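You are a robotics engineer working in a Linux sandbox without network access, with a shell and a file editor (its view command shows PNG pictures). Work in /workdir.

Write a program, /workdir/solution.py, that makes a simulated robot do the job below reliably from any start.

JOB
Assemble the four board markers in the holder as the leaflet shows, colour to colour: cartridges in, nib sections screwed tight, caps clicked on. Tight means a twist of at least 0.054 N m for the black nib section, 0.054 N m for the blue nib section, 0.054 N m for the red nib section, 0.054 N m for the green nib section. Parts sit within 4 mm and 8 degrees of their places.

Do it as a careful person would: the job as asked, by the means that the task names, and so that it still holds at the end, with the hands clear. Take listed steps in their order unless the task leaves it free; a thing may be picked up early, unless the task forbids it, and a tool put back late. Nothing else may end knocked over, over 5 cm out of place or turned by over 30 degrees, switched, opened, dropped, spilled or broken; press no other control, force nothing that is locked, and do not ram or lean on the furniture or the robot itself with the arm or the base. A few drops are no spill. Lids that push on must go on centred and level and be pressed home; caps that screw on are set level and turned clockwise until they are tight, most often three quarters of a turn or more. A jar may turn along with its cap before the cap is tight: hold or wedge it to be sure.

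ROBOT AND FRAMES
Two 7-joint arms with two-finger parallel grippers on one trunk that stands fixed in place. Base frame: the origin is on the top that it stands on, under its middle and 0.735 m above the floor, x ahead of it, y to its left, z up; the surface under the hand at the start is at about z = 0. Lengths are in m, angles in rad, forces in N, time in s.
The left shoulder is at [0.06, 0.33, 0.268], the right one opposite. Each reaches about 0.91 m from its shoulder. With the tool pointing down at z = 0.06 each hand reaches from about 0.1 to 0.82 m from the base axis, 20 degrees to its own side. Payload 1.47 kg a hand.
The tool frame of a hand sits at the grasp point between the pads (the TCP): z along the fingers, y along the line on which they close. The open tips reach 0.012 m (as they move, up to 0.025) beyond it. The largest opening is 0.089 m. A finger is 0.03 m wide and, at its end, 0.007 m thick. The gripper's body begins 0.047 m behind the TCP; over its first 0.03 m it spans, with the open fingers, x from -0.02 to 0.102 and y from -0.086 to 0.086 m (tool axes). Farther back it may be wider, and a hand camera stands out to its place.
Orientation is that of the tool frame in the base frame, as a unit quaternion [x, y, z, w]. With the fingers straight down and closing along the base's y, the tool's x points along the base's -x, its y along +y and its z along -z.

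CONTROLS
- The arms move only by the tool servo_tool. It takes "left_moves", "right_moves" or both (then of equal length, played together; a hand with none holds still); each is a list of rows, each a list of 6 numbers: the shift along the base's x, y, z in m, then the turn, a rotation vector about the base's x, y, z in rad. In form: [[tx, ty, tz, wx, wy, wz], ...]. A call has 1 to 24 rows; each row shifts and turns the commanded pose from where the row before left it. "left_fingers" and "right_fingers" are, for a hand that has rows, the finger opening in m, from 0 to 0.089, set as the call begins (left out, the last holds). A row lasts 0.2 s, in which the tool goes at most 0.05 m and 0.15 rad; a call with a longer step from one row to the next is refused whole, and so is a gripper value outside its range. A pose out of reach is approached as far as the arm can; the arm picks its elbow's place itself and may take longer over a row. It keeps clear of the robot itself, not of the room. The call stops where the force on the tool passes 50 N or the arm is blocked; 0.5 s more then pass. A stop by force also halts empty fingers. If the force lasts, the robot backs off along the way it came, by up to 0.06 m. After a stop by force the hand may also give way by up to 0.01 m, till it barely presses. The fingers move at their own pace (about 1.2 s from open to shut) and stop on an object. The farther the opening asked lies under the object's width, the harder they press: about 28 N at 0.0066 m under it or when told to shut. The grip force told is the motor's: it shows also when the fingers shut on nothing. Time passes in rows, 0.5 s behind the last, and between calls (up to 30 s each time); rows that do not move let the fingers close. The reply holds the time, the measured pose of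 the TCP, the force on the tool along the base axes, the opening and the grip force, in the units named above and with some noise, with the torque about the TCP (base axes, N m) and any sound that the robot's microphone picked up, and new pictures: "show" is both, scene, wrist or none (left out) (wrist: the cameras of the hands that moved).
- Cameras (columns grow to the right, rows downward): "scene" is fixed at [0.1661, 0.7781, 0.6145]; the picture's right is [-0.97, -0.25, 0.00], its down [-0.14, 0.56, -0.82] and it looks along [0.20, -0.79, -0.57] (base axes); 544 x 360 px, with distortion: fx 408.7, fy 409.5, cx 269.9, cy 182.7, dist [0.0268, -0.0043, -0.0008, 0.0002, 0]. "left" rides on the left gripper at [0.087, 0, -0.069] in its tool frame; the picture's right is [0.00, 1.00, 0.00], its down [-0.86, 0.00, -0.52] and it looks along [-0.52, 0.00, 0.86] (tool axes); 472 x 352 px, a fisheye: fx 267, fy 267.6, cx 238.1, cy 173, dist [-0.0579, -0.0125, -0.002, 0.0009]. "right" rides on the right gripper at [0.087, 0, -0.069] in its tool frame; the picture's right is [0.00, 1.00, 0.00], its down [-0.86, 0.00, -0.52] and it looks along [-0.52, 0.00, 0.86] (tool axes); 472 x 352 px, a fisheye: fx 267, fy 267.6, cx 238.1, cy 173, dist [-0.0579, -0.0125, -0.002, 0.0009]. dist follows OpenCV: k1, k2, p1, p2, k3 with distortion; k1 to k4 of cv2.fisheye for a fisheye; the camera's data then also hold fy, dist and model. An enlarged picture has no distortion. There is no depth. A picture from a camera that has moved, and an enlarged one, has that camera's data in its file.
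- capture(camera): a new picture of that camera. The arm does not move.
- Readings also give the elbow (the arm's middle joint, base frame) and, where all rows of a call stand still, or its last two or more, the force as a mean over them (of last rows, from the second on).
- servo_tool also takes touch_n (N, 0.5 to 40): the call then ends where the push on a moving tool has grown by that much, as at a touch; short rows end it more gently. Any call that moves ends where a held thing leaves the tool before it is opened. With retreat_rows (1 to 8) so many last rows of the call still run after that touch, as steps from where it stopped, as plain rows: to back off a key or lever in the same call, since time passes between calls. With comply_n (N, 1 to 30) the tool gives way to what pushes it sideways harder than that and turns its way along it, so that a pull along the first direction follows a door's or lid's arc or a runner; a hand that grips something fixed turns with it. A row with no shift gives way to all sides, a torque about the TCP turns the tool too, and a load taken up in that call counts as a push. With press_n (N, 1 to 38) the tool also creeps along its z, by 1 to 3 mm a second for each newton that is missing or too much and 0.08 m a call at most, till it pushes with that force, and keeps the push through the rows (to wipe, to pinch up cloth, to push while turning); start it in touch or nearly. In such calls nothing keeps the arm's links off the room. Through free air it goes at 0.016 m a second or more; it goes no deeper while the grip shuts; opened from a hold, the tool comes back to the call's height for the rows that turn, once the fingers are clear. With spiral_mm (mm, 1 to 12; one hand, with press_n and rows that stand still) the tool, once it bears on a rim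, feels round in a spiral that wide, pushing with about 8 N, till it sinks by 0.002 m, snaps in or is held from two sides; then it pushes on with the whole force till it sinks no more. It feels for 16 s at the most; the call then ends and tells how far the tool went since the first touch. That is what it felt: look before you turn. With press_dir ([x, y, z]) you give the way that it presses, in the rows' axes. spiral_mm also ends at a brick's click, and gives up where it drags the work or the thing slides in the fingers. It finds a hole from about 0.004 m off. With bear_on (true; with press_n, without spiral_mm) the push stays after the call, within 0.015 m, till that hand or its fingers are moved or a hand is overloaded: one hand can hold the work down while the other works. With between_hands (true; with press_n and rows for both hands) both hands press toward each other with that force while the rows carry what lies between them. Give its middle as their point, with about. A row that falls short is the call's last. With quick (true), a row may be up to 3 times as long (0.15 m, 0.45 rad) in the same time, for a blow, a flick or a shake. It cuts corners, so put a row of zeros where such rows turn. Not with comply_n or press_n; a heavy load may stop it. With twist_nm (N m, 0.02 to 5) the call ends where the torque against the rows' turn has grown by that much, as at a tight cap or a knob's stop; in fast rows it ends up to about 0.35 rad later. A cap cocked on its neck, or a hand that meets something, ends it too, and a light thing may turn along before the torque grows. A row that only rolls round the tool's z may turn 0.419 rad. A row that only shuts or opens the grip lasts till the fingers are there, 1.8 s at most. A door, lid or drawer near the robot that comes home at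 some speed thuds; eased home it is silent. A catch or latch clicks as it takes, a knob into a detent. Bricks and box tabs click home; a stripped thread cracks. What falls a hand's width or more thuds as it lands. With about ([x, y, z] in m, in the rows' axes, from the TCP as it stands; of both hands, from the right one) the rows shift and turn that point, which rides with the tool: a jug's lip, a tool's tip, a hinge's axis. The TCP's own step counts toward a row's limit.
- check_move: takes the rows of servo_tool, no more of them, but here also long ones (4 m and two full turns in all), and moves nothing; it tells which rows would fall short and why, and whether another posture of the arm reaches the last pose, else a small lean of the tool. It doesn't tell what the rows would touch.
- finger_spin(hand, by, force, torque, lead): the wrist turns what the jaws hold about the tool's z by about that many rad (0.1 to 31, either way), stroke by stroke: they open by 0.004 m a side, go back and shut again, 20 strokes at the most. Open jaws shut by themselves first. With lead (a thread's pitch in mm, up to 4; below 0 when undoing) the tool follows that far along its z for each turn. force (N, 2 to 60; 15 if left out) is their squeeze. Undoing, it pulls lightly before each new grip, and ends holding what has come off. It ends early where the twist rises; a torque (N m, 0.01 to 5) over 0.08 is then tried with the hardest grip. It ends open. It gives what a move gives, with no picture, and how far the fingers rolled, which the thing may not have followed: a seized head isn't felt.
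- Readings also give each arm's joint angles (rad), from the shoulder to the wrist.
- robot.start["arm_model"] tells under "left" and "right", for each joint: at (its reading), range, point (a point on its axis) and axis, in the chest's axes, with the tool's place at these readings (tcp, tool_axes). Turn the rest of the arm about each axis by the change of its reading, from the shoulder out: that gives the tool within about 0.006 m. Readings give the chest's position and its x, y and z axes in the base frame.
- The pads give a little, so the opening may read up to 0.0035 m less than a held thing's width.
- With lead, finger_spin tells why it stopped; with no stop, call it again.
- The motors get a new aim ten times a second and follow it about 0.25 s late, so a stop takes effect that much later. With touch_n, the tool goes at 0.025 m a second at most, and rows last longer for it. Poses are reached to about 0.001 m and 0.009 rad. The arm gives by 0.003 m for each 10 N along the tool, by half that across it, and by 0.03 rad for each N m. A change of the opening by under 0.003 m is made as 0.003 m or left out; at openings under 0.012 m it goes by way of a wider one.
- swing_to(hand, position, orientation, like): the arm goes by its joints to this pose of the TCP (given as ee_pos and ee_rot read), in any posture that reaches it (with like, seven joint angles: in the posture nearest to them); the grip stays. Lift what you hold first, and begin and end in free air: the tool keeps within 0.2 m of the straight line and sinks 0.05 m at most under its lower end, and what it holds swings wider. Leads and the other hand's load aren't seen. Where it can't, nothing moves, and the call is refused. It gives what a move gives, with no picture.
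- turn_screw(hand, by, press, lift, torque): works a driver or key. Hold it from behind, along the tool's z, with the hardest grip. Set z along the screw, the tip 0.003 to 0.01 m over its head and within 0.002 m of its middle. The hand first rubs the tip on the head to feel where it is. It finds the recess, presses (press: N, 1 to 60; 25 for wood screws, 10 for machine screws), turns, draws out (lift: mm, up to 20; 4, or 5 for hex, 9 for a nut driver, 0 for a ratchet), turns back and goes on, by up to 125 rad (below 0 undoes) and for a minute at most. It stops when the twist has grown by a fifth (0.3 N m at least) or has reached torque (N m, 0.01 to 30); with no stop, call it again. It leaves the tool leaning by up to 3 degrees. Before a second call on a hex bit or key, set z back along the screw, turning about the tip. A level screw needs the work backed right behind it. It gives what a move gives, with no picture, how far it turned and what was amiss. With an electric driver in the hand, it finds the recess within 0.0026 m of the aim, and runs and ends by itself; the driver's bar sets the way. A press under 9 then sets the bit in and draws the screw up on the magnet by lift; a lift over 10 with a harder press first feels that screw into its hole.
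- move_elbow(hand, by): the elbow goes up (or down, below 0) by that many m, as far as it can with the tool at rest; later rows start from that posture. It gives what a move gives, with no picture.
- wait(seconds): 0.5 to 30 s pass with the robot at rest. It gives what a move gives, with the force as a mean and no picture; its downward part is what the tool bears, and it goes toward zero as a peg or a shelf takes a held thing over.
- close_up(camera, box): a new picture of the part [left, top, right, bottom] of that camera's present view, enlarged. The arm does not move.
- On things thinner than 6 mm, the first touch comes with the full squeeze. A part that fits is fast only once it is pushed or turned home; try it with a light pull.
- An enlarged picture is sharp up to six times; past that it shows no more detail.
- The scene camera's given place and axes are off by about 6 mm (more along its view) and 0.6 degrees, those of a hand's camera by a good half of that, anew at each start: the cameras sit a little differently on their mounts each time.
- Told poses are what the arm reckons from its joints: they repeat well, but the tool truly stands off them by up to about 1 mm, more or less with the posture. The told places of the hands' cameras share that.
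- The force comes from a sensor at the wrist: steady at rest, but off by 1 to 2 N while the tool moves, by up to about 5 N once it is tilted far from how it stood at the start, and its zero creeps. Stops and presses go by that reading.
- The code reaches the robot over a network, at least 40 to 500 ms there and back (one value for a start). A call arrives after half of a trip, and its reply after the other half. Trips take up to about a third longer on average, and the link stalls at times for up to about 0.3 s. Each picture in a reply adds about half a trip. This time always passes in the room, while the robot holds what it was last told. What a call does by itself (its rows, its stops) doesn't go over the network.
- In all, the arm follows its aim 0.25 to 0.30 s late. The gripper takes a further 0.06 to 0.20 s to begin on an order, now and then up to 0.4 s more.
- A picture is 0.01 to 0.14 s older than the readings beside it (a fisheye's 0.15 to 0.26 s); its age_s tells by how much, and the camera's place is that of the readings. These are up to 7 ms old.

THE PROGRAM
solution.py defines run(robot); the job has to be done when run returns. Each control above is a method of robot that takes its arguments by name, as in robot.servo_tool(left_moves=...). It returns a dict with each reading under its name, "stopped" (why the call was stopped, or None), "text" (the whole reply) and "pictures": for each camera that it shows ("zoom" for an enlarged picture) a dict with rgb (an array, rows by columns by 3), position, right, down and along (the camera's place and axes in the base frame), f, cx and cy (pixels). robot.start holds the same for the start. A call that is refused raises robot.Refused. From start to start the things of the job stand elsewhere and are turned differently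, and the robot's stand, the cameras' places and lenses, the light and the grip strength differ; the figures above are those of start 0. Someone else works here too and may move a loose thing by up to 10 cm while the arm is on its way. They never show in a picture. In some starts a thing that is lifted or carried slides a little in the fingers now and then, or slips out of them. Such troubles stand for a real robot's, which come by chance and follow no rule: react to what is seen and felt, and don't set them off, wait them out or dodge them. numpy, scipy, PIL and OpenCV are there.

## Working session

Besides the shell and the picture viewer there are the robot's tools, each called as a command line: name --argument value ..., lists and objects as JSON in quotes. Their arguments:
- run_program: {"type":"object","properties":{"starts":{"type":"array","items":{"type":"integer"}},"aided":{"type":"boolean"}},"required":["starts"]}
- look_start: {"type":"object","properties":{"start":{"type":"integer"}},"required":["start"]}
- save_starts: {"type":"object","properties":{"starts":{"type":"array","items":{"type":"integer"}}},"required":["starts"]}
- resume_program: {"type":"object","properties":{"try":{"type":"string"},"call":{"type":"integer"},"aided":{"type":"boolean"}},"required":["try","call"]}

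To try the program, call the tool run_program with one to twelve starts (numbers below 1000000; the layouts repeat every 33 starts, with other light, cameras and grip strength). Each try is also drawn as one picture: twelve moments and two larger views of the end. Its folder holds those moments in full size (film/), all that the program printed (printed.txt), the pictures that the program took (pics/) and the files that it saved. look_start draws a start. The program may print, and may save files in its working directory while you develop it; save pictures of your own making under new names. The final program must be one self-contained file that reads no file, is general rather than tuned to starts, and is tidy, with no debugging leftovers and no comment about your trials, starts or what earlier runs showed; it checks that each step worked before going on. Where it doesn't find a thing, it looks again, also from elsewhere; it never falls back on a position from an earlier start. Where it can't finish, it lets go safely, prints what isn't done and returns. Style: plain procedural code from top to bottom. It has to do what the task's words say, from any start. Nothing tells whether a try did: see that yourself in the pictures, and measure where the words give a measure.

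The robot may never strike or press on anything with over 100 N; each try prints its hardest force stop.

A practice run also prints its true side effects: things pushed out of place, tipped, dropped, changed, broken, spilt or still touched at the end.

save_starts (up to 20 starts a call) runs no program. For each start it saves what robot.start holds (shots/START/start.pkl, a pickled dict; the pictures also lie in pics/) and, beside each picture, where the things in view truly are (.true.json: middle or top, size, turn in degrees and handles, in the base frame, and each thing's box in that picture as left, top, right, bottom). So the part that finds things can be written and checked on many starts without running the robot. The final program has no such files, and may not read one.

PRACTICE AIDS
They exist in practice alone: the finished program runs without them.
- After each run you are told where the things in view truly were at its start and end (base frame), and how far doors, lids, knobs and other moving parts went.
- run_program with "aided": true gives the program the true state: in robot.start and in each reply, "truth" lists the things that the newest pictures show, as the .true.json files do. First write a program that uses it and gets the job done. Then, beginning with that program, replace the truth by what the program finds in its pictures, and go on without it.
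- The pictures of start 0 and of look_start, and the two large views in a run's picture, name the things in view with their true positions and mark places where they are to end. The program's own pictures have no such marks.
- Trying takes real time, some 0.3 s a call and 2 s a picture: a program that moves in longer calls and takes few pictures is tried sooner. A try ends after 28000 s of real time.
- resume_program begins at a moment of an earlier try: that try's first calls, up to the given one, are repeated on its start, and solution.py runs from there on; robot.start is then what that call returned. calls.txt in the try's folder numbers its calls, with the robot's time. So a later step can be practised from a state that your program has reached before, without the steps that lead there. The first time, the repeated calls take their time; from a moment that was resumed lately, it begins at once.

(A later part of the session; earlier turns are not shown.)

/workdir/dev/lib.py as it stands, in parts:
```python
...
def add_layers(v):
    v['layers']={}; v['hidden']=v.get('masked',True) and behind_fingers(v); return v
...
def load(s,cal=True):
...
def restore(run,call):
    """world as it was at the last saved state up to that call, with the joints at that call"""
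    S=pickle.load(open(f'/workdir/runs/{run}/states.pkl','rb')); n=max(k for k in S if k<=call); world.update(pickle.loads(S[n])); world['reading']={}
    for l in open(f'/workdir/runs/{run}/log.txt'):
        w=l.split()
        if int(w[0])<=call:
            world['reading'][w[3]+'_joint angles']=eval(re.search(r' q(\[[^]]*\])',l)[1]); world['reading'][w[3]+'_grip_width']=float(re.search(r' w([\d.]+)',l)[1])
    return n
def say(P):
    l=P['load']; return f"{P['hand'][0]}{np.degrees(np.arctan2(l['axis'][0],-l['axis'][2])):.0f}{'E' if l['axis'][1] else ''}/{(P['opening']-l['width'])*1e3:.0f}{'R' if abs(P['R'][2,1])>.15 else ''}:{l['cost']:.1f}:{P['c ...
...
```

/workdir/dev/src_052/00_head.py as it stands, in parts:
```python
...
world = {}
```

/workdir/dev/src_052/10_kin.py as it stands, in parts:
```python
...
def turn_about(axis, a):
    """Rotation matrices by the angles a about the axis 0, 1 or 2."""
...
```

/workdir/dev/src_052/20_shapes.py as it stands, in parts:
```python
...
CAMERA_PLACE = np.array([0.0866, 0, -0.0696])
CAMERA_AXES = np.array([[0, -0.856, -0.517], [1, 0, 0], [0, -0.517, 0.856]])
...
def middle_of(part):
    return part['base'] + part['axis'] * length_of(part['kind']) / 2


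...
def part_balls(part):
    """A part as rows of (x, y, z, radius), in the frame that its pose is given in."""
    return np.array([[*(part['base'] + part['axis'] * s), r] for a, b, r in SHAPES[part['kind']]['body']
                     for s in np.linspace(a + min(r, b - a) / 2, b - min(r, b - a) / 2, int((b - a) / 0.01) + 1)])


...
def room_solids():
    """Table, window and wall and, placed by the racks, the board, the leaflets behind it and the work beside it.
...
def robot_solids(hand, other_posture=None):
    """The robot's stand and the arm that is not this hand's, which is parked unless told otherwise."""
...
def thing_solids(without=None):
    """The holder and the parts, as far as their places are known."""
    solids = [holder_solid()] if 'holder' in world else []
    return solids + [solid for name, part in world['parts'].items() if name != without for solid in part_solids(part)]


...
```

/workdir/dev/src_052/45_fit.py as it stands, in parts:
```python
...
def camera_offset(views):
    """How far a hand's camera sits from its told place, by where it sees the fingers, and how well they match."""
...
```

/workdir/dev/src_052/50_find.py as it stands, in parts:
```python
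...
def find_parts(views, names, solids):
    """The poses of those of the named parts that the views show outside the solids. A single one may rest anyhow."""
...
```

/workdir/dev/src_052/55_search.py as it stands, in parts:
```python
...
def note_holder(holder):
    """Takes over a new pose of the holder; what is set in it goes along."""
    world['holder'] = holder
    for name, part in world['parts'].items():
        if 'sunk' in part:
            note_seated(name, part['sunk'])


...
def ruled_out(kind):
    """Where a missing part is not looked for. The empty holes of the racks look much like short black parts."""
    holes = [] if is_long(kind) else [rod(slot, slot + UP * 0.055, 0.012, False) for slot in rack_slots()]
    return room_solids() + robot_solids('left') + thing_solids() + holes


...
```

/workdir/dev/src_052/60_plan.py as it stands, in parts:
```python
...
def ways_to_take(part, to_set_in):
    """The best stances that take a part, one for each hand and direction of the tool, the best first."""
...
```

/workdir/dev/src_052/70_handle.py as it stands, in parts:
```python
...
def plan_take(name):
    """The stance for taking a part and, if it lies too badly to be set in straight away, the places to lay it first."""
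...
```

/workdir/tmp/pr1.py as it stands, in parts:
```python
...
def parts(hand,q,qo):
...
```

run_program --starts '[139,140,141,142,143,144]'

```text
start 139: the program ran to its end; ended at 2411 s after 1485 calls; force stops 0; side effects: none; picture: runs/055_start139/film.png
truly, at the start (base frame, m): marker holder middle [0.381, 0.119, 0.024], turned -90.0 degrees; black barrel middle [0.487, 0.265, 0.055], turned -90.0 degrees; black ink cartridge middle [0.487, 0.065, 0.06], turned -90.0 degrees; blue barrel middle [0.487, 0.365, 0.055], turned -90.0 degrees; blue ink cartridge middle [0.487, -0.035, 0.06], turned -90.0 degrees; red barrel middle [0.487, 0.215, 0.055], turned -90.0 degrees; red ink cartridge middle [0.487, 0.115, 0.06], turned -90.0 degrees; green barrel middle [0.487, 0.315, 0.055], turned -90.0 degrees; green ink cartridge middle [0.487, 0.015, 0.06], turned -90.0 degrees; black nib section middle [0.258, 0.154, 0.017], turned 161.0 degrees; black marker cap middle [0.185, 0.074, 0.015], turned 150.0 degrees; blue nib section middle [0.372, 0.339, 0.017], turned 72.0 degrees; blue marker cap middle [0.453, 0.265, 0.019], turned -2.0 degrees; red nib section middle [0.072, 0.179, 0.009], turned 131.0 degrees; red marker cap middle [0.306, 0.236, 0.019], turned -138.0 degrees; green nib section middle [0.212, 0.263, 0.017], turned -59.0 degrees
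truly, at the end (base frame, m): marker holder middle [0.382, 0.118, 0.024], turned -90.0 degrees; black barrel middle [0.382, 0.193, 0.061], turned 12.0 degrees; black ink cartridge middle [0.381, 0.193, 0.07], turned 25.0 degrees; blue barrel middle [0.382, 0.143, 0.061], turned 18.0 degrees; blue ink cartridge middle [0.382, 0.143, 0.07], turned 48.0 degrees; red barrel middle [0.382, 0.093, 0.061], turned -122.0 degrees; red ink cartridge middle [0.382, 0.093, 0.07], turned 34.0 degrees; green barrel middle [0.383, 0.043, 0.061], turned -111.0 degrees; green ink cartridge middle [0.383, 0.043, 0.07], turned 133.0 degrees; black nib section middle [0.382, 0.193, 0.122], turned -153.0 degrees; black marker cap middle [0.382, 0.193, 0.136], turned 105.0 degrees; blue nib section middle [0.382, 0.143, 0.122], turned -13.0 degrees; blue marker cap middle [0.382, 0.143, 0.136], turned 34.0 degrees; red nib section middle [0.382, 0.093, 0.122], turned 164.0 degrees; red marker cap middle [0.382, 0.093, 0.136], turned -174.0 degrees; green nib section middle [0.383, 0.043, 0.122], turned -111.0 degrees
All four markers are assembled.

start 140: the program ran to its end; ended at 2100 s after 1431 calls; force stops 0; side effects: none; picture: runs/055_start140/film.png
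truly, at the start (base frame, m): marker holder middle [0.392, 0.135, 0.024], turned -88.0 degrees; black barrel middle [0.487, 0.215, 0.055], turned -90.0 degrees; black ink cartridge middle [0.487, 0.015, 0.06], turned -90.0 degrees; blue barrel middle [0.487, 0.315, 0.055], turned -90.0 degrees; blue ink cartridge middle [0.487, -0.085, 0.06], turned -90.0 degrees; red barrel middle [0.487, 0.165, 0.055], turned -90.0 degrees; red ink cartridge middle [0.487, 0.065, 0.06], turned -90.0 degrees; green barrel middle [0.487, 0.265, 0.055], turned -90.0 degrees; green ink cartridge middle [0.487, -0.035, 0.06], turned -90.0 degrees; black nib section middle [0.166, 0.042, 0.009], turned -121.0 degrees; black marker cap middle [0.212, -0.032, 0.019], turned -21.0 degrees; blue nib section middle [0.109, 0.142, 0.009], turned -145.0 degrees; blue marker cap middle [0.381, 0.368, 0.019], turned -32.0 degrees; red nib section middle [0.297, 0.249, 0.017], turned -129.0 degrees; red marker cap middle [0.251, 0.188, 0.019], turned 25.0 degrees; green nib section middle [0.303, 0.102, 0.017], turned -163.0 degrees
truly, at the end (base frame, m): marker holder middle [0.392, 0.135, 0.024], turned -89.0 degrees; black barrel middle [0.39, 0.21, 0.061], turned 96.0 degrees; black ink cartridge middle [0.391, 0.21, 0.07], turned 72.0 degrees; blue barrel middle [0.391, 0.16, 0.061], turned 48.0 degrees; blue ink cartridge middle [0.391, 0.16, 0.07], turned 78.0 degrees; red barrel middle [0.393, 0.11, 0.061], turned 164.0 degrees; red ink cartridge middle [0.393, 0.11, 0.07], turned 46.0 degrees; green barrel middle [0.393, 0.06, 0.061], turned -153.0 degrees; green ink cartridge middle [0.393, 0.06, 0.07], turned -34.0 degrees; black nib section middle [0.39, 0.21, 0.122], turned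 -120.0 degrees; black marker cap middle [0.39, 0.21, 0.136], turned 75.0 degrees; blue nib section middle [0.391, 0.16, 0.122], turned -161.0 degrees; blue marker cap middle [0.391, 0.16, 0.136], turned 0.0 degrees; red nib section middle [0.393, 0.11, 0.122], turned 30.0 degrees; red marker cap middle [0.393, 0.11, 0.136], turned -135.0 degrees; green nib section middle [0.393, 0.06, 0.122], turned -107.0 degrees
All four markers are assembled.

start 141: the program ran to its end; ended at 4361 s after 2900 calls; force stops 0; side effects: none; picture: runs/055_start141/film.png
truly, at the start (base frame, m): marker holder middle [0.252, 0.11, 0.024], turned 88.0 degrees; black barrel middle [0.437, 0.215, 0.055], turned -90.0 degrees; black ink cartridge middle [0.437, 0.015, 0.06], turned -90.0 degrees; blue barrel middle [0.437, 0.315, 0.055], turned -90.0 degrees; blue ink cartridge middle [0.437, -0.085, 0.06], turned -90.0 degrees; red barrel middle [0.437, 0.165, 0.055], turned -90.0 degrees; red ink cartridge middle [0.437, 0.065, 0.06], turned -90.0 degrees; green barrel middle [0.437, 0.265, 0.055], turned -90.0 degrees; green ink cartridge middle [0.437, -0.035, 0.06], turned -90.0 degrees; black nib section middle [0.284, 0.354, 0.017], turned 125.0 degrees; black marker cap middle [0.299, -0.121, 0.019], turned -108.0 degrees; blue nib section middle [0.126, -0.019, 0.01], turned -92.0 degrees; blue marker cap middle [0.281, 0.257, 0.019], turned -179.0 degrees; red nib section middle [0.4, 0.12, 0.017], turned -13.0 degrees; red marker cap middle [0.231, 0.246, 0.019], turned 171.0 degrees; green nib section middle [0.375, 0.267, 0.017], turned 57.0 degrees
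truly, at the end (base frame, m): marker holder middle [0.253, 0.109, 0.024], turned 88.0 degrees; black barrel middle [0.251, 0.034, 0.061], turned 3.0 degrees; black ink cartridge middle [0.251, 0.034, 0.07], turned 78.0 degrees; blue barrel middle [0.253, 0.084, 0.061], turned 37.0 degrees; blue ink cartridge middle [0.253, 0.084, 0.07], turned 68.0 degrees; red barrel middle [0.254, 0.133, 0.061], turned 164.0 degrees; red ink cartridge middle [0.255, 0.133, 0.07], turned 44.0 degrees; green barrel middle [0.255, 0.184, 0.061], turned 54.0 degrees; green ink cartridge middle [0.256, 0.183, 0.07], turned -141.0 degrees; black nib section middle [0.251, 0.034, 0.122], turned 170.0 degrees; black marker cap middle [0.251, 0.034, 0.136], turned -5.0 degrees; blue nib section middle [0.253, 0.084, 0.122], turned -158.0 degrees; blue marker cap middle [0.253, 0.084, 0.136], turned 43.0 degrees; red nib section middle [0.254, 0.133, 0.122], turned -166.0 degrees; red marker cap middle [0.443, 0.215, 0.034], turned 82.0 degrees; green nib section middle [0.255, 0.184, 0.122], turned -141.0 degrees
Not done: red cap, green cap

start 142: the program ran to its end; ended at 2400 s after 1488 calls; force stops 0; side effects: none; picture: runs/055_start142/film.png
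truly, at the start (base frame, m): marker holder middle [0.311, 0.115, 0.024], turned -80.0 degrees; black barrel middle [0.437, 0.215, 0.055], turned -90.0 degrees; black ink cartridge middle [0.437, 0.015, 0.06], turned -90.0 degrees; blue barrel middle [0.437, 0.315, 0.055], turned -90.0 degrees; blue ink cartridge middle [0.437, -0.085, 0.06], turned -90.0 degrees; red barrel middle [0.437, 0.165, 0.055], turned -90.0 degrees; red ink cartridge middle [0.437, 0.065, 0.06], turned -90.0 degrees; green barrel middle [0.437, 0.265, 0.055], turned -90.0 degrees; green ink cartridge middle [0.437, -0.035, 0.06], turned -90.0 degrees; black nib section middle [0.398, 0.172, 0.017], turned -83.0 degrees; black marker cap middle [0.206, -0.002, 0.019], turned -179.0 degrees; blue nib section middle [0.359, 0.366, 0.017], turned 64.0 degrees; blue marker cap middle [0.191, 0.259, 0.019], turned -106.0 degrees; red nib section middle [0.384, 0.279, 0.017], turned 165.0 degrees; red marker cap middle [0.154, 0.208, 0.019], turned -134.0 degrees; green nib section middle [0.063, 0.218, 0.009], turned 61.0 degrees
truly, at the end (base frame, m): marker holder middle [0.312, 0.114, 0.024], turned -81.0 degrees; black barrel middle [0.3, 0.188, 0.061], turned -149.0 degrees; black ink cartridge middle [0.3, 0.188, 0.07], turned -78.0 degrees; blue barrel middle [0.309, 0.139, 0.061], turned -118.0 degrees; blue ink cartridge middle [0.309, 0.14, 0.07], turned -57.0 degrees; red barrel middle [0.317, 0.09, 0.061], turned -109.0 degrees; red ink cartridge middle [0.317, 0.089, 0.07], turned -73.0 degrees; green barrel middle [0.324, 0.04, 0.061], turned -105.0 degrees; green ink cartridge middle [0.325, 0.04, 0.07], turned -73.0 degrees; black nib section middle [0.3, 0.188, 0.122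], turned 137.0 degrees; black marker cap middle [0.3, 0.188, 0.136], turned 77.0 degrees; blue nib section middle [0.309, 0.139, 0.122], turned 42.0 degrees; blue marker cap middle [0.309, 0.139, 0.136], turned 44.0 degrees; red nib section middle [0.317, 0.09, 0.122], turned -113.0 degrees; red marker cap middle [0.317, 0.09, 0.136], turned 22.0 degrees; green nib section middle [0.324, 0.04, 0.122], turned -149.0 degrees
All four markers are assembled.

start 143: the program ran to its end; ended at 2259 s after 1431 calls; force stops 0; side effects: none; picture: runs/055_start143/film.png
truly, at the start (base frame, m): marker holder middle [0.367, 0.125, 0.024], turned -90.0 degrees; black barrel middle [0.487, 0.265, 0.055], turned -90.0 degrees; black ink cartridge middle [0.487, 0.065, 0.06], turned -90.0 degrees; blue barrel middle [0.487, 0.365, 0.055], turned -90.0 degrees; blue ink cartridge middle [0.487, -0.035, 0.06], turned -90.0 degrees; red barrel middle [0.487, 0.215, 0.055], turned -90.0 degrees; red ink cartridge middle [0.487, 0.115, 0.06], turned -90.0 degrees; green barrel middle [0.487, 0.315, 0.055], turned -90.0 degrees; green ink cartridge middle [0.487, 0.015, 0.06], turned -90.0 degrees; black nib section middle [0.245, 0.302, 0.017], turned 150.0 degrees; black marker cap middle [0.262, 0.174, 0.019], turned 123.0 degrees; blue nib section middle [0.174, -0.004, 0.009], turned -51.0 degrees; blue marker cap middle [0.356, 0.313, 0.019], turned -142.0 degrees; red nib section middle [0.163, 0.109, 0.009], turned 52.0 degrees; red marker cap middle [0.357, 0.374, 0.019], turned -169.0 degrees; green nib section middle [0.155, 0.202, 0.009], turned 150.0 degrees
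truly, at the end (base frame, m): marker holder middle [0.368, 0.125, 0.024], turned -90.0 degrees; black barrel middle [0.368, 0.199, 0.061], turned -90.0 degrees; black ink cartridge middle [0.369, 0.199, 0.07], turned -71.0 degrees; blue barrel middle [0.368, 0.15, 0.061], turned -57.0 degrees; blue ink cartridge middle [0.368, 0.149, 0.07], turned -12.0 degrees; red barrel middle [0.368, 0.099, 0.061], turned 156.0 degrees; red ink cartridge middle [0.368, 0.099, 0.07], turned 36.0 degrees; green barrel middle [0.368, 0.049, 0.061], turned -163.0 degrees; green ink cartridge middle [0.368, 0.049, 0.07], turned -43.0 degrees; black nib section middle [0.368, 0.199, 0.122], turned 104.0 degrees; black marker cap middle [0.368, 0.199, 0.136], turned 35.0 degrees; blue nib section middle [0.368, 0.15, 0.122], turned 75.0 degrees; blue marker cap middle [0.368, 0.15, 0.136], turned -155.0 degrees; red nib section middle [0.368, 0.099, 0.122], turned 140.0 degrees; red marker cap middle [0.368, 0.099, 0.136], turned 178.0 degrees; green nib section middle [0.368, 0.049, 0.122], turned -55.0 degrees
All four markers are assembled.

start 144: the program ran to its end; ended at 2136 s after 1431 calls; force stops 0; side effects: none; picture: runs/055_start144/film.png
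truly, at the start (base frame, m): marker holder middle [0.382, 0.071, 0.024], turned 75.0 degrees; black barrel middle [0.487, 0.265, 0.055], turned -90.0 degrees; black ink cartridge middle [0.487, 0.065, 0.06], turned -90.0 degrees; blue barrel middle [0.487, 0.365, 0.055], turned -90.0 degrees; blue ink cartridge middle [0.487, -0.035, 0.06], turned -90.0 degrees; red barrel middle [0.487, 0.215, 0.055], turned -90.0 degrees; red ink cartridge middle [0.487, 0.115, 0.06], turned -90.0 degrees; green barrel middle [0.487, 0.315, 0.055], turned -90.0 degrees; green ink cartridge middle [0.487, 0.015, 0.06], turned -90.0 degrees; black nib section middle [0.177, 0.336, 0.009], turned -171.0 degrees; black marker cap middle [0.207, 0.262, 0.019], turned 17.0 degrees; blue nib section middle [0.214, 0.143, 0.017], turned -88.0 degrees; blue marker cap middle [0.252, 0.315, 0.019], turned -29.0 degrees; red nib section middle [0.154, 0.242, 0.009], turned 40.0 degrees; red marker cap middle [0.169, -0.011, 0.011], turned -100.0 degrees; green nib section middle [0.303, 0.202, 0.017], turned -72.0 degrees
truly, at the end (base frame, m): marker holder middle [0.382, 0.071, 0.024], turned 74.0 degrees; black barrel middle [0.362, -0.002, 0.061], turned -62.0 degrees; black ink cartridge middle [0.362, -0.002, 0.07], turned -65.0 degrees; blue barrel middle [0.375, 0.046, 0.061], turned -18.0 degrees; blue ink cartridge middle [0.376, 0.046, 0.07], turned 89.0 degrees; red barrel middle [0.389, 0.094, 0.061], turned 143.0 degrees; red ink cartridge middle [0.389, 0.095, 0.07], turned 23.0 degrees; green barrel middle [0.403, 0.142, 0.061], turned -75.0 degrees; green ink cartridge middle [0.403, 0.142, 0.07], turned -38.0 degrees; black nib section middle [0.362, -0.002,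 0.122], turned -153.0 degrees; black marker cap middle [0.362, -0.002, 0.136], turned -164.0 degrees; blue nib section middle [0.375, 0.046, 0.122], turned 162.0 degrees; blue marker cap middle [0.375, 0.046, 0.136], turned -5.0 degrees; red nib section middle [0.389, 0.094, 0.122], turned 133.0 degrees; red marker cap middle [0.389, 0.094, 0.136], turned 118.0 degrees; green nib section middle [0.403, 0.142, 0.122], turned 135.0 degrees
All four markers are assembled.
```

View /workdir/runs/055_start141/film.png

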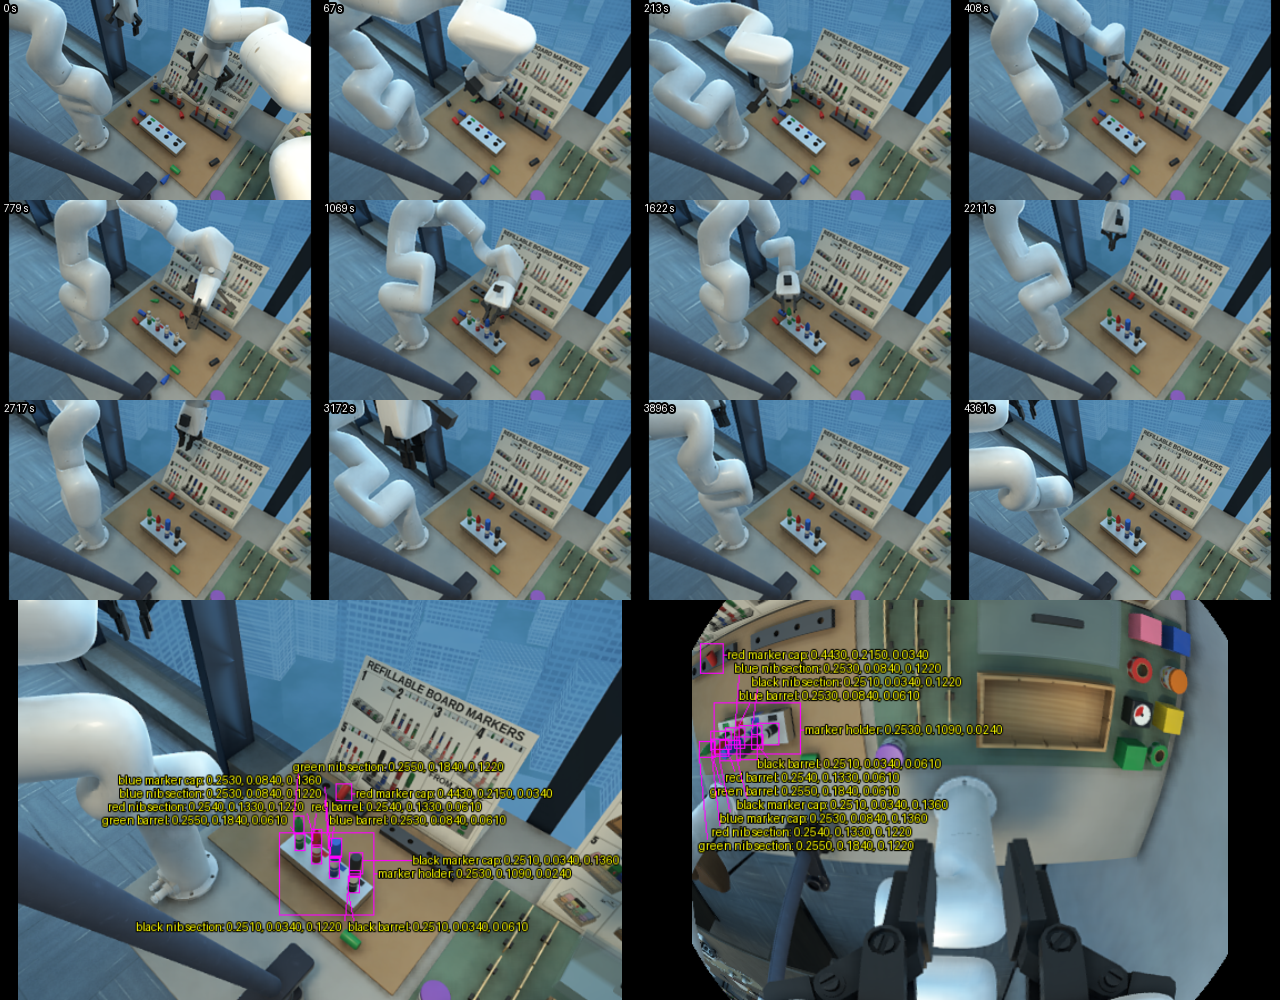

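```bash
cd /workdir; python3 - <<'P'
import glob,os,json,numpy as np
d='runs/055_start141'
calls=[l.split() for l in open(d+'/calls.txt') if 'close_up' in l]
pics=sorted(glob.glob(d+'/pics/*_zoom.png'),key=lambda f:int(os.path.basename(f).split('_')[0]))
print(len(calls),len(pics))
out=[]
for i,(c,f) in enumerate(zip(calls,pics)):
    if int(c[0])>1150:
        j=json.load(open(f[:-3]+'json')); p=np.array(j['position']); a=np.array(j['along']); q=p-a*(p[2]-.02)/a[2]
        out.append(f"{i}:{c[0]}({q[0]:.2f},{q[1]:.2f})")
print(' '.join(out))
P
```

```text
534 534
118:1161(8.24,2.18) 119:1164(5.25,1.37) 120:1175(0.29,0.10) 121:1181(0.18,0.03) 122:1197(0.29,0.10) 123:1201(0.18,0.03) 124:1208(0.28,0.29) 125:1223(0.99,0.28) 126:1226(0.62,0.18) 127:1239(0.29,0.15) 128:1243(0.18,0.07) 129:1260(0.29,0.15) 130:1264(0.18,0.07) 131:1277(0.08,0.25) 132:1281(0.35,0.24) 133:1287(0.35,0.25) 134:1290(0.34,0.24) 135:1293(0.17,0.34) 136:1298(0.29,0.15) 137:1306(0.23,0.22) 138:1326(0.20,0.28) 139:1330(0.29,0.18) 140:1334(0.47,0.27) 141:1337(0.46,0.27) 142:1341(0.31,0.19) 143:1344(0.31,0.20) 144:1353(0.32,0.27) 145:1370(0.34,0.32) 146:1373(0.33,0.35) 147:1377(0.53,0.23) 148:1380(0.42,0.13) 149:1383(0.31,0.20) 150:1386(0.31,0.24) 151:1389(0.46,0.20) 152:1392(0.58,0.22) 153:1396(0.45,0.25) 154:1399(0.28,-0.03) 155:1403(0.52,0.10) 156:1407(0.50,0.07) 157:1410(0.22,0.07) 158:1414(0.31,-0.03) 159:1418(0.09,0.10) 160:1421(0.09,0.39) 161:1427(0.10,0.36) 162:1433(0.29,0.25) 163:1437(0.38,0.14) 164:1441(0.36,0.12) 165:1444(0.28,0.25) 166:1447(0.30,0.53) 167:1450(0.36,0.39) 168:1454(0.61,0.53) 169:1457(0.22,0.42) 170:1461(0.23,0.65) 171:1465(0.07,0.39) 172:1469(0.30,0.22) 173:1473(0.53,0.34) 174:1478(0.52,0.09) 175:1481(0.31,0.57) 176:1485(0.41,0.68) 177:1489(0.17,0.54) 178:1492(0.40,0.54) 179:1495(0.33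,0.66) 180:1500(0.63,0.66) 181:1503(0.57,0.27) 182:1507(0.42,0.25) 183:1512(0.36,0.39) 184:1515(0.13,0.39) 185:1519(0.44,0.39) 186:1523(0.24,0.28) 187:1526(0.13,0.04) 188:1530(-0.02,0.30) 189:1535(0.00,0.27) 190:1540(0.22,0.24) 191:1544(0.13,0.11) 192:1548(0.38,-0.03) 193:1551(0.44,0.01) 194:1554(0.43,-0.01) 195:1558(0.43,0.23) 196:1561(0.40,-0.05) 197:1566(0.27,-0.05) 198:1570(0.25,-0.30) 199:1573(0.53,0.08) 200:1576(0.37,0.23) 201:1579(0.30,0.22) 202:1582(0.14,0.13) 203:1585(0.23,0.25) 204:1589(0.35,0.00) 205:1597(0.27,0.21) 206:1601(0.18,0.11) 207:1605(0.18,0.26) 208:1608(0.07,0.11) 209:1612(0.43,0.11) 210:1623(0.18,0.13) 211:1627(0.30,0.08) 212:1633(0.18,0.26) 213:1637(0.39,0.13) 214:1643(0.32,0.01) 215:1646(0.34,0.01) 216:1649(0.19,0.05) 217:1652(0.18,0.18) 218:1655(0.21,0.17) 219:1658(0.16,0.16) 220:1662(0.37,0.04) 221:1665(0.37,-0.15) 222:1669(0.38,0.08) 223:1672(0.28,-0.03) 224:1675(0.08,0.10) 225:1678(0.32,-0.03) 226:1683(0.07,-0.17) 227:1686(0.02,0.25) 228:1691(0.04,0.25) 229:1696(0.23,0.13) 230:1699(0.38,0.15) 231:1703(0.36,0.12) 232:1706(0.28,0.25) 233:1709(0.30,0.53) 234:1712(0.36,0.39) 235:1716(0.60,0.53) 236:1719(0.22,0.42) 237:1723(0.23,0.65) 238:1727(0.08,0.38) 239:1731(0.30,0.22) 240:1735(0.53,0.34) 241:1740(0.52,0.08) 242:1743(0.31,0.57) 243:1747(0.42,0.68) 244:1751(0.17,0.54) 245:1754(0.40,0.54) 246:1757(0.33,0.66) 247:1762(0.62,0.66) 248:1765(0.57,0.27) 249:1769(0.42,0.25) 250:1774(0.36,0.39) 251:1777(0.13,0.39) 252:1781(0.44,0.39) 253:1785(0.24,0.28) 254:1788(0.13,0.04) 255:1792(-0.02,0.30) 256:1797(0.00,0.27) 257:1802(0.22,0.25) 258:1806(0.14,0.11) 259:1810(0.38,-0.03) 260:1813(0.44,0.01) 261:1816(0.43,-0.01) 262:1820(0.43,0.23) 263:1823(0.40,-0.05) 264:1828(0.27,-0.05) 265:1832(0.25,-0.30) 266:1835(0.53,0.08) 267:1838(0.37,0.23) 268:1841(0.30,0.22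) 269:1844(0.14,0.13) 270:1847(0.23,0.25) 271:1851(0.35,0.01) 272:1861(0.28,0.21) 273:1867(0.18,0.11) 274:1871(0.18,0.26) 275:1874(0.08,0.11) 276:1878(0.43,0.11) 277:1889(0.18,0.13) 278:1895(0.30,0.08) 279:1901(0.19,0.26) 280:1905(0.39,0.13) 281:1911(0.32,0.01) 282:1914(0.35,0.01) 283:1917(0.20,0.05) 284:1920(0.18,0.18) 285:1923(0.37,-0.15) 286:1927(0.38,0.08) 287:1930(0.29,-0.03) 288:1933(0.09,0.10) 289:1936(0.31,-0.03) 290:1941(0.07,-0.17) 291:1944(0.02,0.25) 292:1949(0.04,0.25) 293:1954(0.23,0.13) 294:1957(0.38,0.15) 295:1961(0.36,0.12) 296:1964(0.29,0.25) 297:1967(0.30,0.53) 298:1970(0.35,0.39) 299:1974(0.61,0.53) 300:1977(0.22,0.42) 301:1981(0.23,0.65) 302:1985(0.08,0.39) 303:1989(0.30,0.21) 304:1993(0.53,0.34) 305:1998(0.52,0.08) 306:2001(0.31,0.57) 307:2005(0.41,0.68) 308:2009(0.17,0.53) 309:2012(0.40,0.54) 310:2015(0.33,0.66) 311:2020(0.62,0.66) 312:2023(0.57,0.27) 313:2027(0.42,0.25) 314:2032(0.36,0.39) 315:2035(0.13,0.39) 316:2039(0.44,0.39) 317:2043(0.24,0.28) 318:2046(0.13,0.04) 319:2050(-0.02,0.31) 320:2055(0.00,0.26) 321:2060(0.22,0.25) 322:2064(0.13,0.11) 323:2068(0.38,-0.03) 324:2071(0.44,0.01) 325:2074(0.43,-0.01) 326:2078(0.43,0.23) 327:2081(0.40,-0.05) 328:2086(0.26,-0.05) 329:2090(0.25,-0.30) 330:2093(0.53,0.08) 331:2096(0.37,0.23) 332:2099(0.30,0.22) 333:2102(0.14,0.13) 334:2105(0.23,0.25) 335:2109(0.35,0.01) 336:2116(0.28,0.21) 337:2120(0.18,0.11) 338:2124(0.18,0.26) 339:2127(0.08,0.11) 340:2131(0.43,0.11) 341:2141(0.18,0.13) 342:2147(0.30,0.08) 343:2153(0.19,0.25) 344:2157(0.39,0.13) 345:2163(0.32,0.01) 346:2166(0.35,0.01) 347:2169(0.19,0.05) 348:2172(0.17,0.18) 349:2175(0.21,0.17) 350:2178(0.16,0.16) 351:2182(0.37,0.04) 352:2185(0.37,-0.15) 353:2189(0.38,0.08) 354:2192(0.28,-0.03) 355:2195(0.08,0.10) 356:2198(0.32,-0.03) 357:2203(0.08,-0.17) 358:2206(0.02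,0.25) 359:2211(0.04,0.25) 360:2216(0.23,0.13) 361:2219(0.38,0.14) 362:2223(0.36,0.12) 363:2226(0.28,0.25) 364:2229(0.30,0.53) 365:2232(0.35,0.39) 366:2236(0.61,0.53) 367:2239(0.22,0.42) 368:2243(0.23,0.65) 369:2247(0.08,0.39) 370:2251(0.30,0.22) 371:2255(0.53,0.34) 372:2260(0.52,0.08) 373:2263(0.31,0.57) 374:2267(0.42,0.68) 375:2271(0.17,0.54) 376:2274(0.40,0.54) 377:2277(0.33,0.66) 378:2282(0.62,0.66) 379:2285(0.57,0.27) 380:2289(0.42,0.25) 381:2294(0.36,0.39) 382:2297(0.14,0.39) 383:2301(0.44,0.39) 384:2305(0.24,0.28) 385:2308(0.13,0.04) 386:2312(-0.02,0.30) 387:2317(0.00,0.26) 388:2322(0.22,0.24) 389:2326(0.13,0.11) 390:2330(0.38,-0.03) 391:2333(0.44,0.01) 392:2336(0.43,-0.01) 393:2340(0.44,0.23) 394:2343(0.40,-0.05) 395:2348(0.26,-0.05) 396:2352(0.25,-0.30) 397:2355(0.53,0.08) 398:2358(0.37,0.23) 399:2361(0.30,0.22) 400:2364(0.14,0.13) 401:2367(0.23,0.25) 402:2371(0.35,0.01) 403:2380(0.28,0.20) 404:2386(0.18,0.11) 405:2390(0.18,0.26) 406:2393(0.07,0.11) 407:2397(0.43,0.11) 408:2406(0.18,0.13) 409:2412(0.30,0.08) 410:2418(0.19,0.26) 411:2422(0.39,0.13) 412:2428(0.32,0.01) 413:2431(0.34,0.01) 414:2434(0.18,0.16) 415:2437(0.13,0.14) 416:2440(0.16,0.16) 417:2444(0.21,0.17) 418:2448(0.37,0.04) 419:2451(0.37,-0.15) 420:2455(0.38,0.08) 421:2458(0.29,-0.03) 422:2461(0.09,0.11) 423:2464(0.32,-0.03) 424:2469(0.08,-0.17) 425:2472(0.02,0.25) 426:2477(0.04,0.25) 427:2483(0.23,0.13) 428:2486(0.38,0.15) 429:2490(0.36,0.12) 430:2493(0.28,0.25) 431:2496(0.30,0.53) 432:2499(0.35,0.39) 433:2503(0.61,0.53) 434:2506(0.22,0.42) 435:2510(0.23,0.65) 436:2514(0.07,0.39) 437:2518(0.30,0.21) 438:2522(0.53,0.34) 439:2527(0.52,0.08) 440:2530(0.31,0.57) 441:2534(0.42,0.68) 442:2538(0.17,0.54) 443:2541(0.40,0.54) 444:2544(0.33,0.66) 445:2549(0.62,0.66) 446:2552(0.56,0.27) 447:2556(0.42,0.25) 448:2561(0.36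,0.39) 449:2564(0.14,0.39) 450:2568(0.44,0.39) 451:2572(0.24,0.28) 452:2575(0.13,0.04) 453:2579(-0.02,0.31) 454:2584(0.00,0.27) 455:2589(0.22,0.25) 456:2593(0.13,0.11) 457:2597(0.38,-0.03) 458:2600(0.44,0.01) 459:2603(0.43,-0.01) 460:2607(0.44,0.23) 461:2610(0.40,-0.05) 462:2615(0.26,-0.05) 463:2619(0.25,-0.30) 464:2622(0.53,0.08) 465:2625(0.37,0.23) 466:2628(0.30,0.22) 467:2631(0.14,0.13) 468:2634(0.23,0.25) 469:2638(0.35,0.01) 470:2646(0.29,0.20) 471:2651(0.18,0.13) 472:2655(0.18,0.25) 473:2658(0.08,0.11) 474:2662(0.43,0.11) 475:2673(0.18,0.13) 476:2677(0.30,0.08) 477:2683(0.19,0.26) 478:2687(0.39,0.13) 479:2693(0.32,0.01) 480:2696(0.34,0.00) 481:2699(0.19,0.05) 482:2702(0.18,0.18) 483:2705(0.21,0.17) 484:2708(0.16,0.16) 485:2712(0.37,0.03) 486:2715(0.37,-0.15) 487:2719(0.38,0.08) 488:2722(0.28,-0.03) 489:2725(0.08,0.10) 490:2729(0.32,-0.03) 491:2734(0.08,-0.17) 492:2737(0.02,0.25) 493:2742(0.04,0.25) 494:2747(0.23,0.13) 495:2750(0.38,0.14) 496:2754(0.36,0.12) 497:2757(0.28,0.25) 498:2760(0.30,0.53) 499:2763(0.36,0.39) 500:2767(0.61,0.53) 501:2770(0.22,0.42) 502:2774(0.23,0.65) 503:2778(0.08,0.39) 504:2782(0.30,0.22) 505:2786(0.53,0.34) 506:2791(0.52,0.08) 507:2794(0.31,0.57) 508:2798(0.41,0.68) 509:2802(0.17,0.54) 510:2805(0.40,0.54) 511:2808(0.33,0.66) 512:2813(0.62,0.66) 513:2816(0.57,0.27) 514:2820(0.41,0.25) 515:2825(0.36,0.39) 516:2828(0.14,0.39) 517:2832(0.44,0.39) 518:2836(0.24,0.28) 519:2839(0.13,0.04) 520:2843(-0.02,0.30) 521:2848(0.00,0.27) 522:2853(0.22,0.24) 523:2857(0.13,0.11) 524:2861(0.38,-0.03) 525:2864(0.44,0.01) 526:2867(0.43,-0.01) 527:2871(0.43,0.23) 528:2874(0.40,-0.05) 529:2879(0.26,-0.05) 530:2883(0.25,-0.30) 531:2886(0.37,0.23) 532:2889(0.31,0.22) 533:2893(0.52,0.09)
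```

```bash
cd /workdir
cat > dev/mont.py <<'P'
import cv2,glob,sys,os,numpy as np
d=sys.argv[1]; z=sorted(glob.glob(d+'/pics/*_zoom.png'),key=lambda f:int(os.path.basename(f).split('_')[0])); T=[]
for i in map(int,sys.argv[2:]):
    a=cv2.resize(cv2.imread(z[i]),(220,220),interpolation=cv2.INTER_AREA); a=((a/255.)**.75*255).astype('uint8')
    cv2.putText(a,str(i),(4,18),0,.6,(255,0,255),2); T.append(a)
T+=[T[0]*0]*(-len(T)%6)
cv2.imwrite('tmp/m.png',np.vstack([np.hstack(T[i:i+6]) for i in range(0,len(T),6)]))
P
python3 dev/mont.py runs/055_start141 $(seq 131 154)
```

```text
(no output)
```

View /workdir/tmp/m.png

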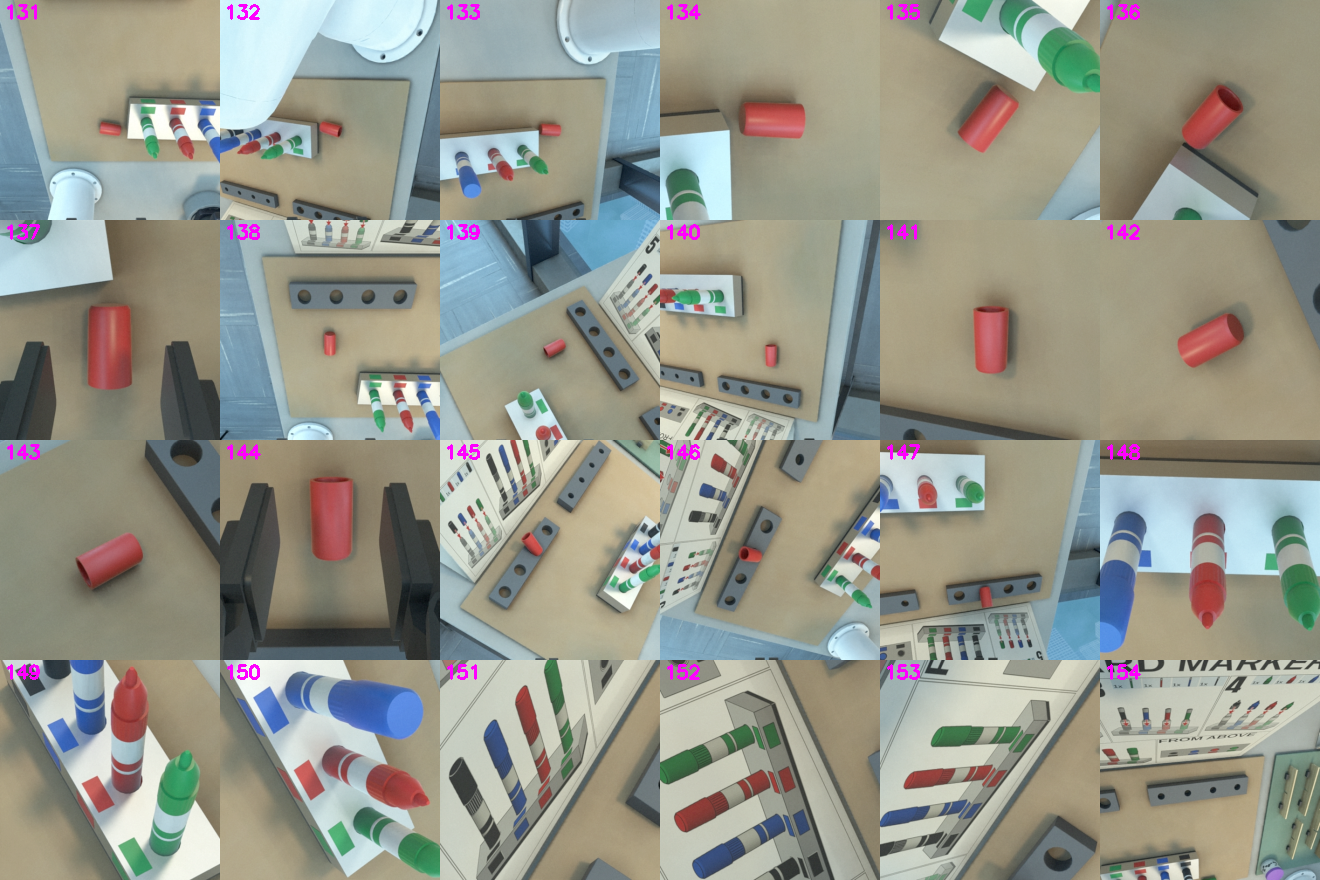

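```bash
cd /workdir; export OMP_NUM_THREADS=1 OPENBLAS_NUM_THREADS=1
cat > tmp/t141.py <<'P'
exec(open('/workdir/dev/lib.py').read())
d='/workdir/runs/055_start141'
z=sorted(glob.glob(d+'/pics/*_zoom.png'),key=lambda f:int(os.path.basename(f).split('_')[0]))
def view(i,off=np.zeros(3),masked=True):
    f=z[i]; j=json.load(open(f[:-3]+'json')); R=Rotation.from_matrix(np.array([j['right'],j['down'],j['along']]).T@CAMERA_AXES.T).as_matrix(); p=np.array(j['position'])-R@CAMERA_PLACE
    return add_layers(dict(rgb=cv2.imread(f)[:,:,::-1].copy(),f=j['f'],centre=np.array([j['cx'],j['cy']]),eye=p+R@(CAMERA_PLACE+off),axes=R@CAMERA_AXES,hand='left',p=p,R=R,masked=masked,opening=.04))
off,m=camera_offset([view(i,masked=False) for i in (2,3)]); print(off,m)
restore('051_start1010',1400)
world['board']=(world['board'][0]+[-.05,0,0],world['board'][1]); world['leaflet']=(world['leaflet'][0]+[-.05,0,0],world['leaflet'][1])
V=[view(i,off) for i in (145,146,147)]
h=dict(world['holder'],top=np.array([.253,.109,.04]),axes=turn_about(2,np.radians(88+90))@world['holder']['axes']); note_holder(h)
world['parts']={n:p for n,p in world['parts'].items() if 'sunk' in p and n!=('cap','red')}
base=room_solids()+robot_solids('left')+thing_solids()
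for nm,so in (('holes out',ruled_out('cap')),('holes in',base)):
    r=find_parts(V,[('cap','red')],so); print(nm,[(middle_of(p),p['axis'],round(p['match'],2)) for p in r.values()])
p=r['cap','red']; world['parts']['cap','red']=p; print(part_balls(p)[:,2].min())
t=time.time(); W=ways_to_take(p,False); print([say(w) for w in W][:6],time.time()-t)
s,g=plan_take(('cap','red')); print(s and say(s),len(g))
P
python3 tmp/t141.py; grep -n "def room_solids" -A22 src/20_shapes.py | cut -c1-150; grep -n "def ways_to_take" -A32 src/60_plan.py | cut -c1-150
```

```text
[0.0026 0.0023 0.0026] 0.8543395996093749
holes out [(array([0.4519, 0.21  , 0.0502]), array([-0.2371, -0.3417,  0.9094]), np.float64(0.53))]
holes in [(array([0.4455, 0.2137, 0.035 ]), array([-0.8121, -0.005 , -0.5835]), np.float64(0.83))]
0.02701430086288661
['l-120/16:2.5:4.3', 'l-105/16:2.5:4.7', 'l-120/16R:2.5:4.9', 'l-120/16R:2.5:5.0', 'l120/16R:2.8:5.2', 'l105/16:2.8:5.2'] 2.577667474746704
l-120/16:2.5:4.3 2
148:def room_solids():
149-    """Table, window and wall and, placed by the racks, the board, the leaflets behind it and the work beside it.
150-
151-    That work is given a wide berth, which the leeway narrows.
152-    """
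153-    solids = [box(middle, np.eye(3), [2, 2, 2]) for middle in ([0, 0, -2], [2.68, 0, 0], [0, -2.47, 0])]
154-    if 'board' not in world:
155-        return solids + [box([0.85, 0, 0], np.eye(3), [0.4, 2, 0.27])]
156-    middle, axes = world['board']
157-    lean, leeway = turn_about(1, LEAFLET_LEAN), world['leeway']
158-    for place, turn, half in (([0, 0, 0.004], np.eye(3), BOARD_HALF),
159-                              ([RACK_PLACE, 0.125, 0.016], np.eye(3), RACK_HALF),
160-                              ([RACK_PLACE, -0.125, 0.016], np.eye(3), RACK_HALF),
161-                              ([0.14, -0.62, 0] + lean @ [0.1, 0, 0.11], lean, [0.1, 0.29, 0.2]),
162-                              ([0, -0.582, 0.004], np.eye(3), [0.17, 0.3, 0.004]),
163-                              ([0.05, -0.608 - leeway, 0], np.eye(3), [0.14, 0.3, 0.045]),
164-                              ([0.05, -0.66 - leeway, 0], np.eye(3), [0.24, 0.3, 0.08]),
165-                              ([-0.14, -0.59 - leeway, 0], np.eye(3), [0.05, 0.3, 0.08])):
166-        solids.append(box(middle + axes @ place, axes @ turn, half))
167-    foot, axes = world['leaflet']
168-    return solids + [box(foot + axes @ lean @ [0.098, 0, 0.11], axes @ lean, [0.1, 0.213, 0.2])]
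169-
170-
141:def ways_to_take(part, to_set_in):
142-    """The best stances that take a part, one for each hand and direction of the tool, the best first."""
143-    directions = {}
144-    for stance in stances(grips(part, to_set_in), part):
145-        directions.setdefault(tuple(stance['R'].round(1).ravel()), stance)
146-    found = [with_posture(hand, stance) for hand in HANDS for stance in list(directions.values())[:100]]
147-    return sorted(filter(None, found), key=lambda stance: stance['cost'])
148-
149-
150-def plan_move(takes, goal):
151-    """That one of the stances for taking a part which best lets the hand put it at the goal, or None."""
152-    plans, tried = [], set()
153-    for stance in takes:
154-        grip = stance['hand'], *stance['load']['axis']
155-        if grip not in tried and len(plans) < 4:
156-            tried.add(grip)
157-            put = best_stance(stance['hand'], stance['load'], goal)
158-            if put:
159-                plans.append(dict(stance, cost=stance['cost'] + put['cost']))
160-    return cheapest(plans)
161-
162-
163-def better_places(part):
164-    """The shifts by which a lying part can be slid to where it can be taken, each with the cost of that."""
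165-    middle, axes = world['board']
166-    solids = room_solids() + robot_solids('left') + thing_solids((part['kind'], part['colour']))
167-    balls, bounds = part_balls(part), np.maximum(np.abs((middle_of(part) - middle) @ axes), BOARD_HALF) + 0.025
168-    found = []
169-    for azimuth, distance in itertools.product(np.arange(12) * np.pi / 6, (0.025, 0.045, 0.07)):
170-        shift = turn_about(2, azimuth) @ unit(part['axis'] * [1, 1, 0]) * distance
171-        gaps = gap_to(solids, balls[:, :3] + UP * 0.003 + np.linspace(0, 1, 15)[:, None, None] * shift, balls[:, 3])
172-        near_board = (np.abs((middle_of(part) + shift - middle) @ axes) < bounds).all()
173-        if near_board and gaps.min() > min(gaps[0], 0.002) - 0.001:
```

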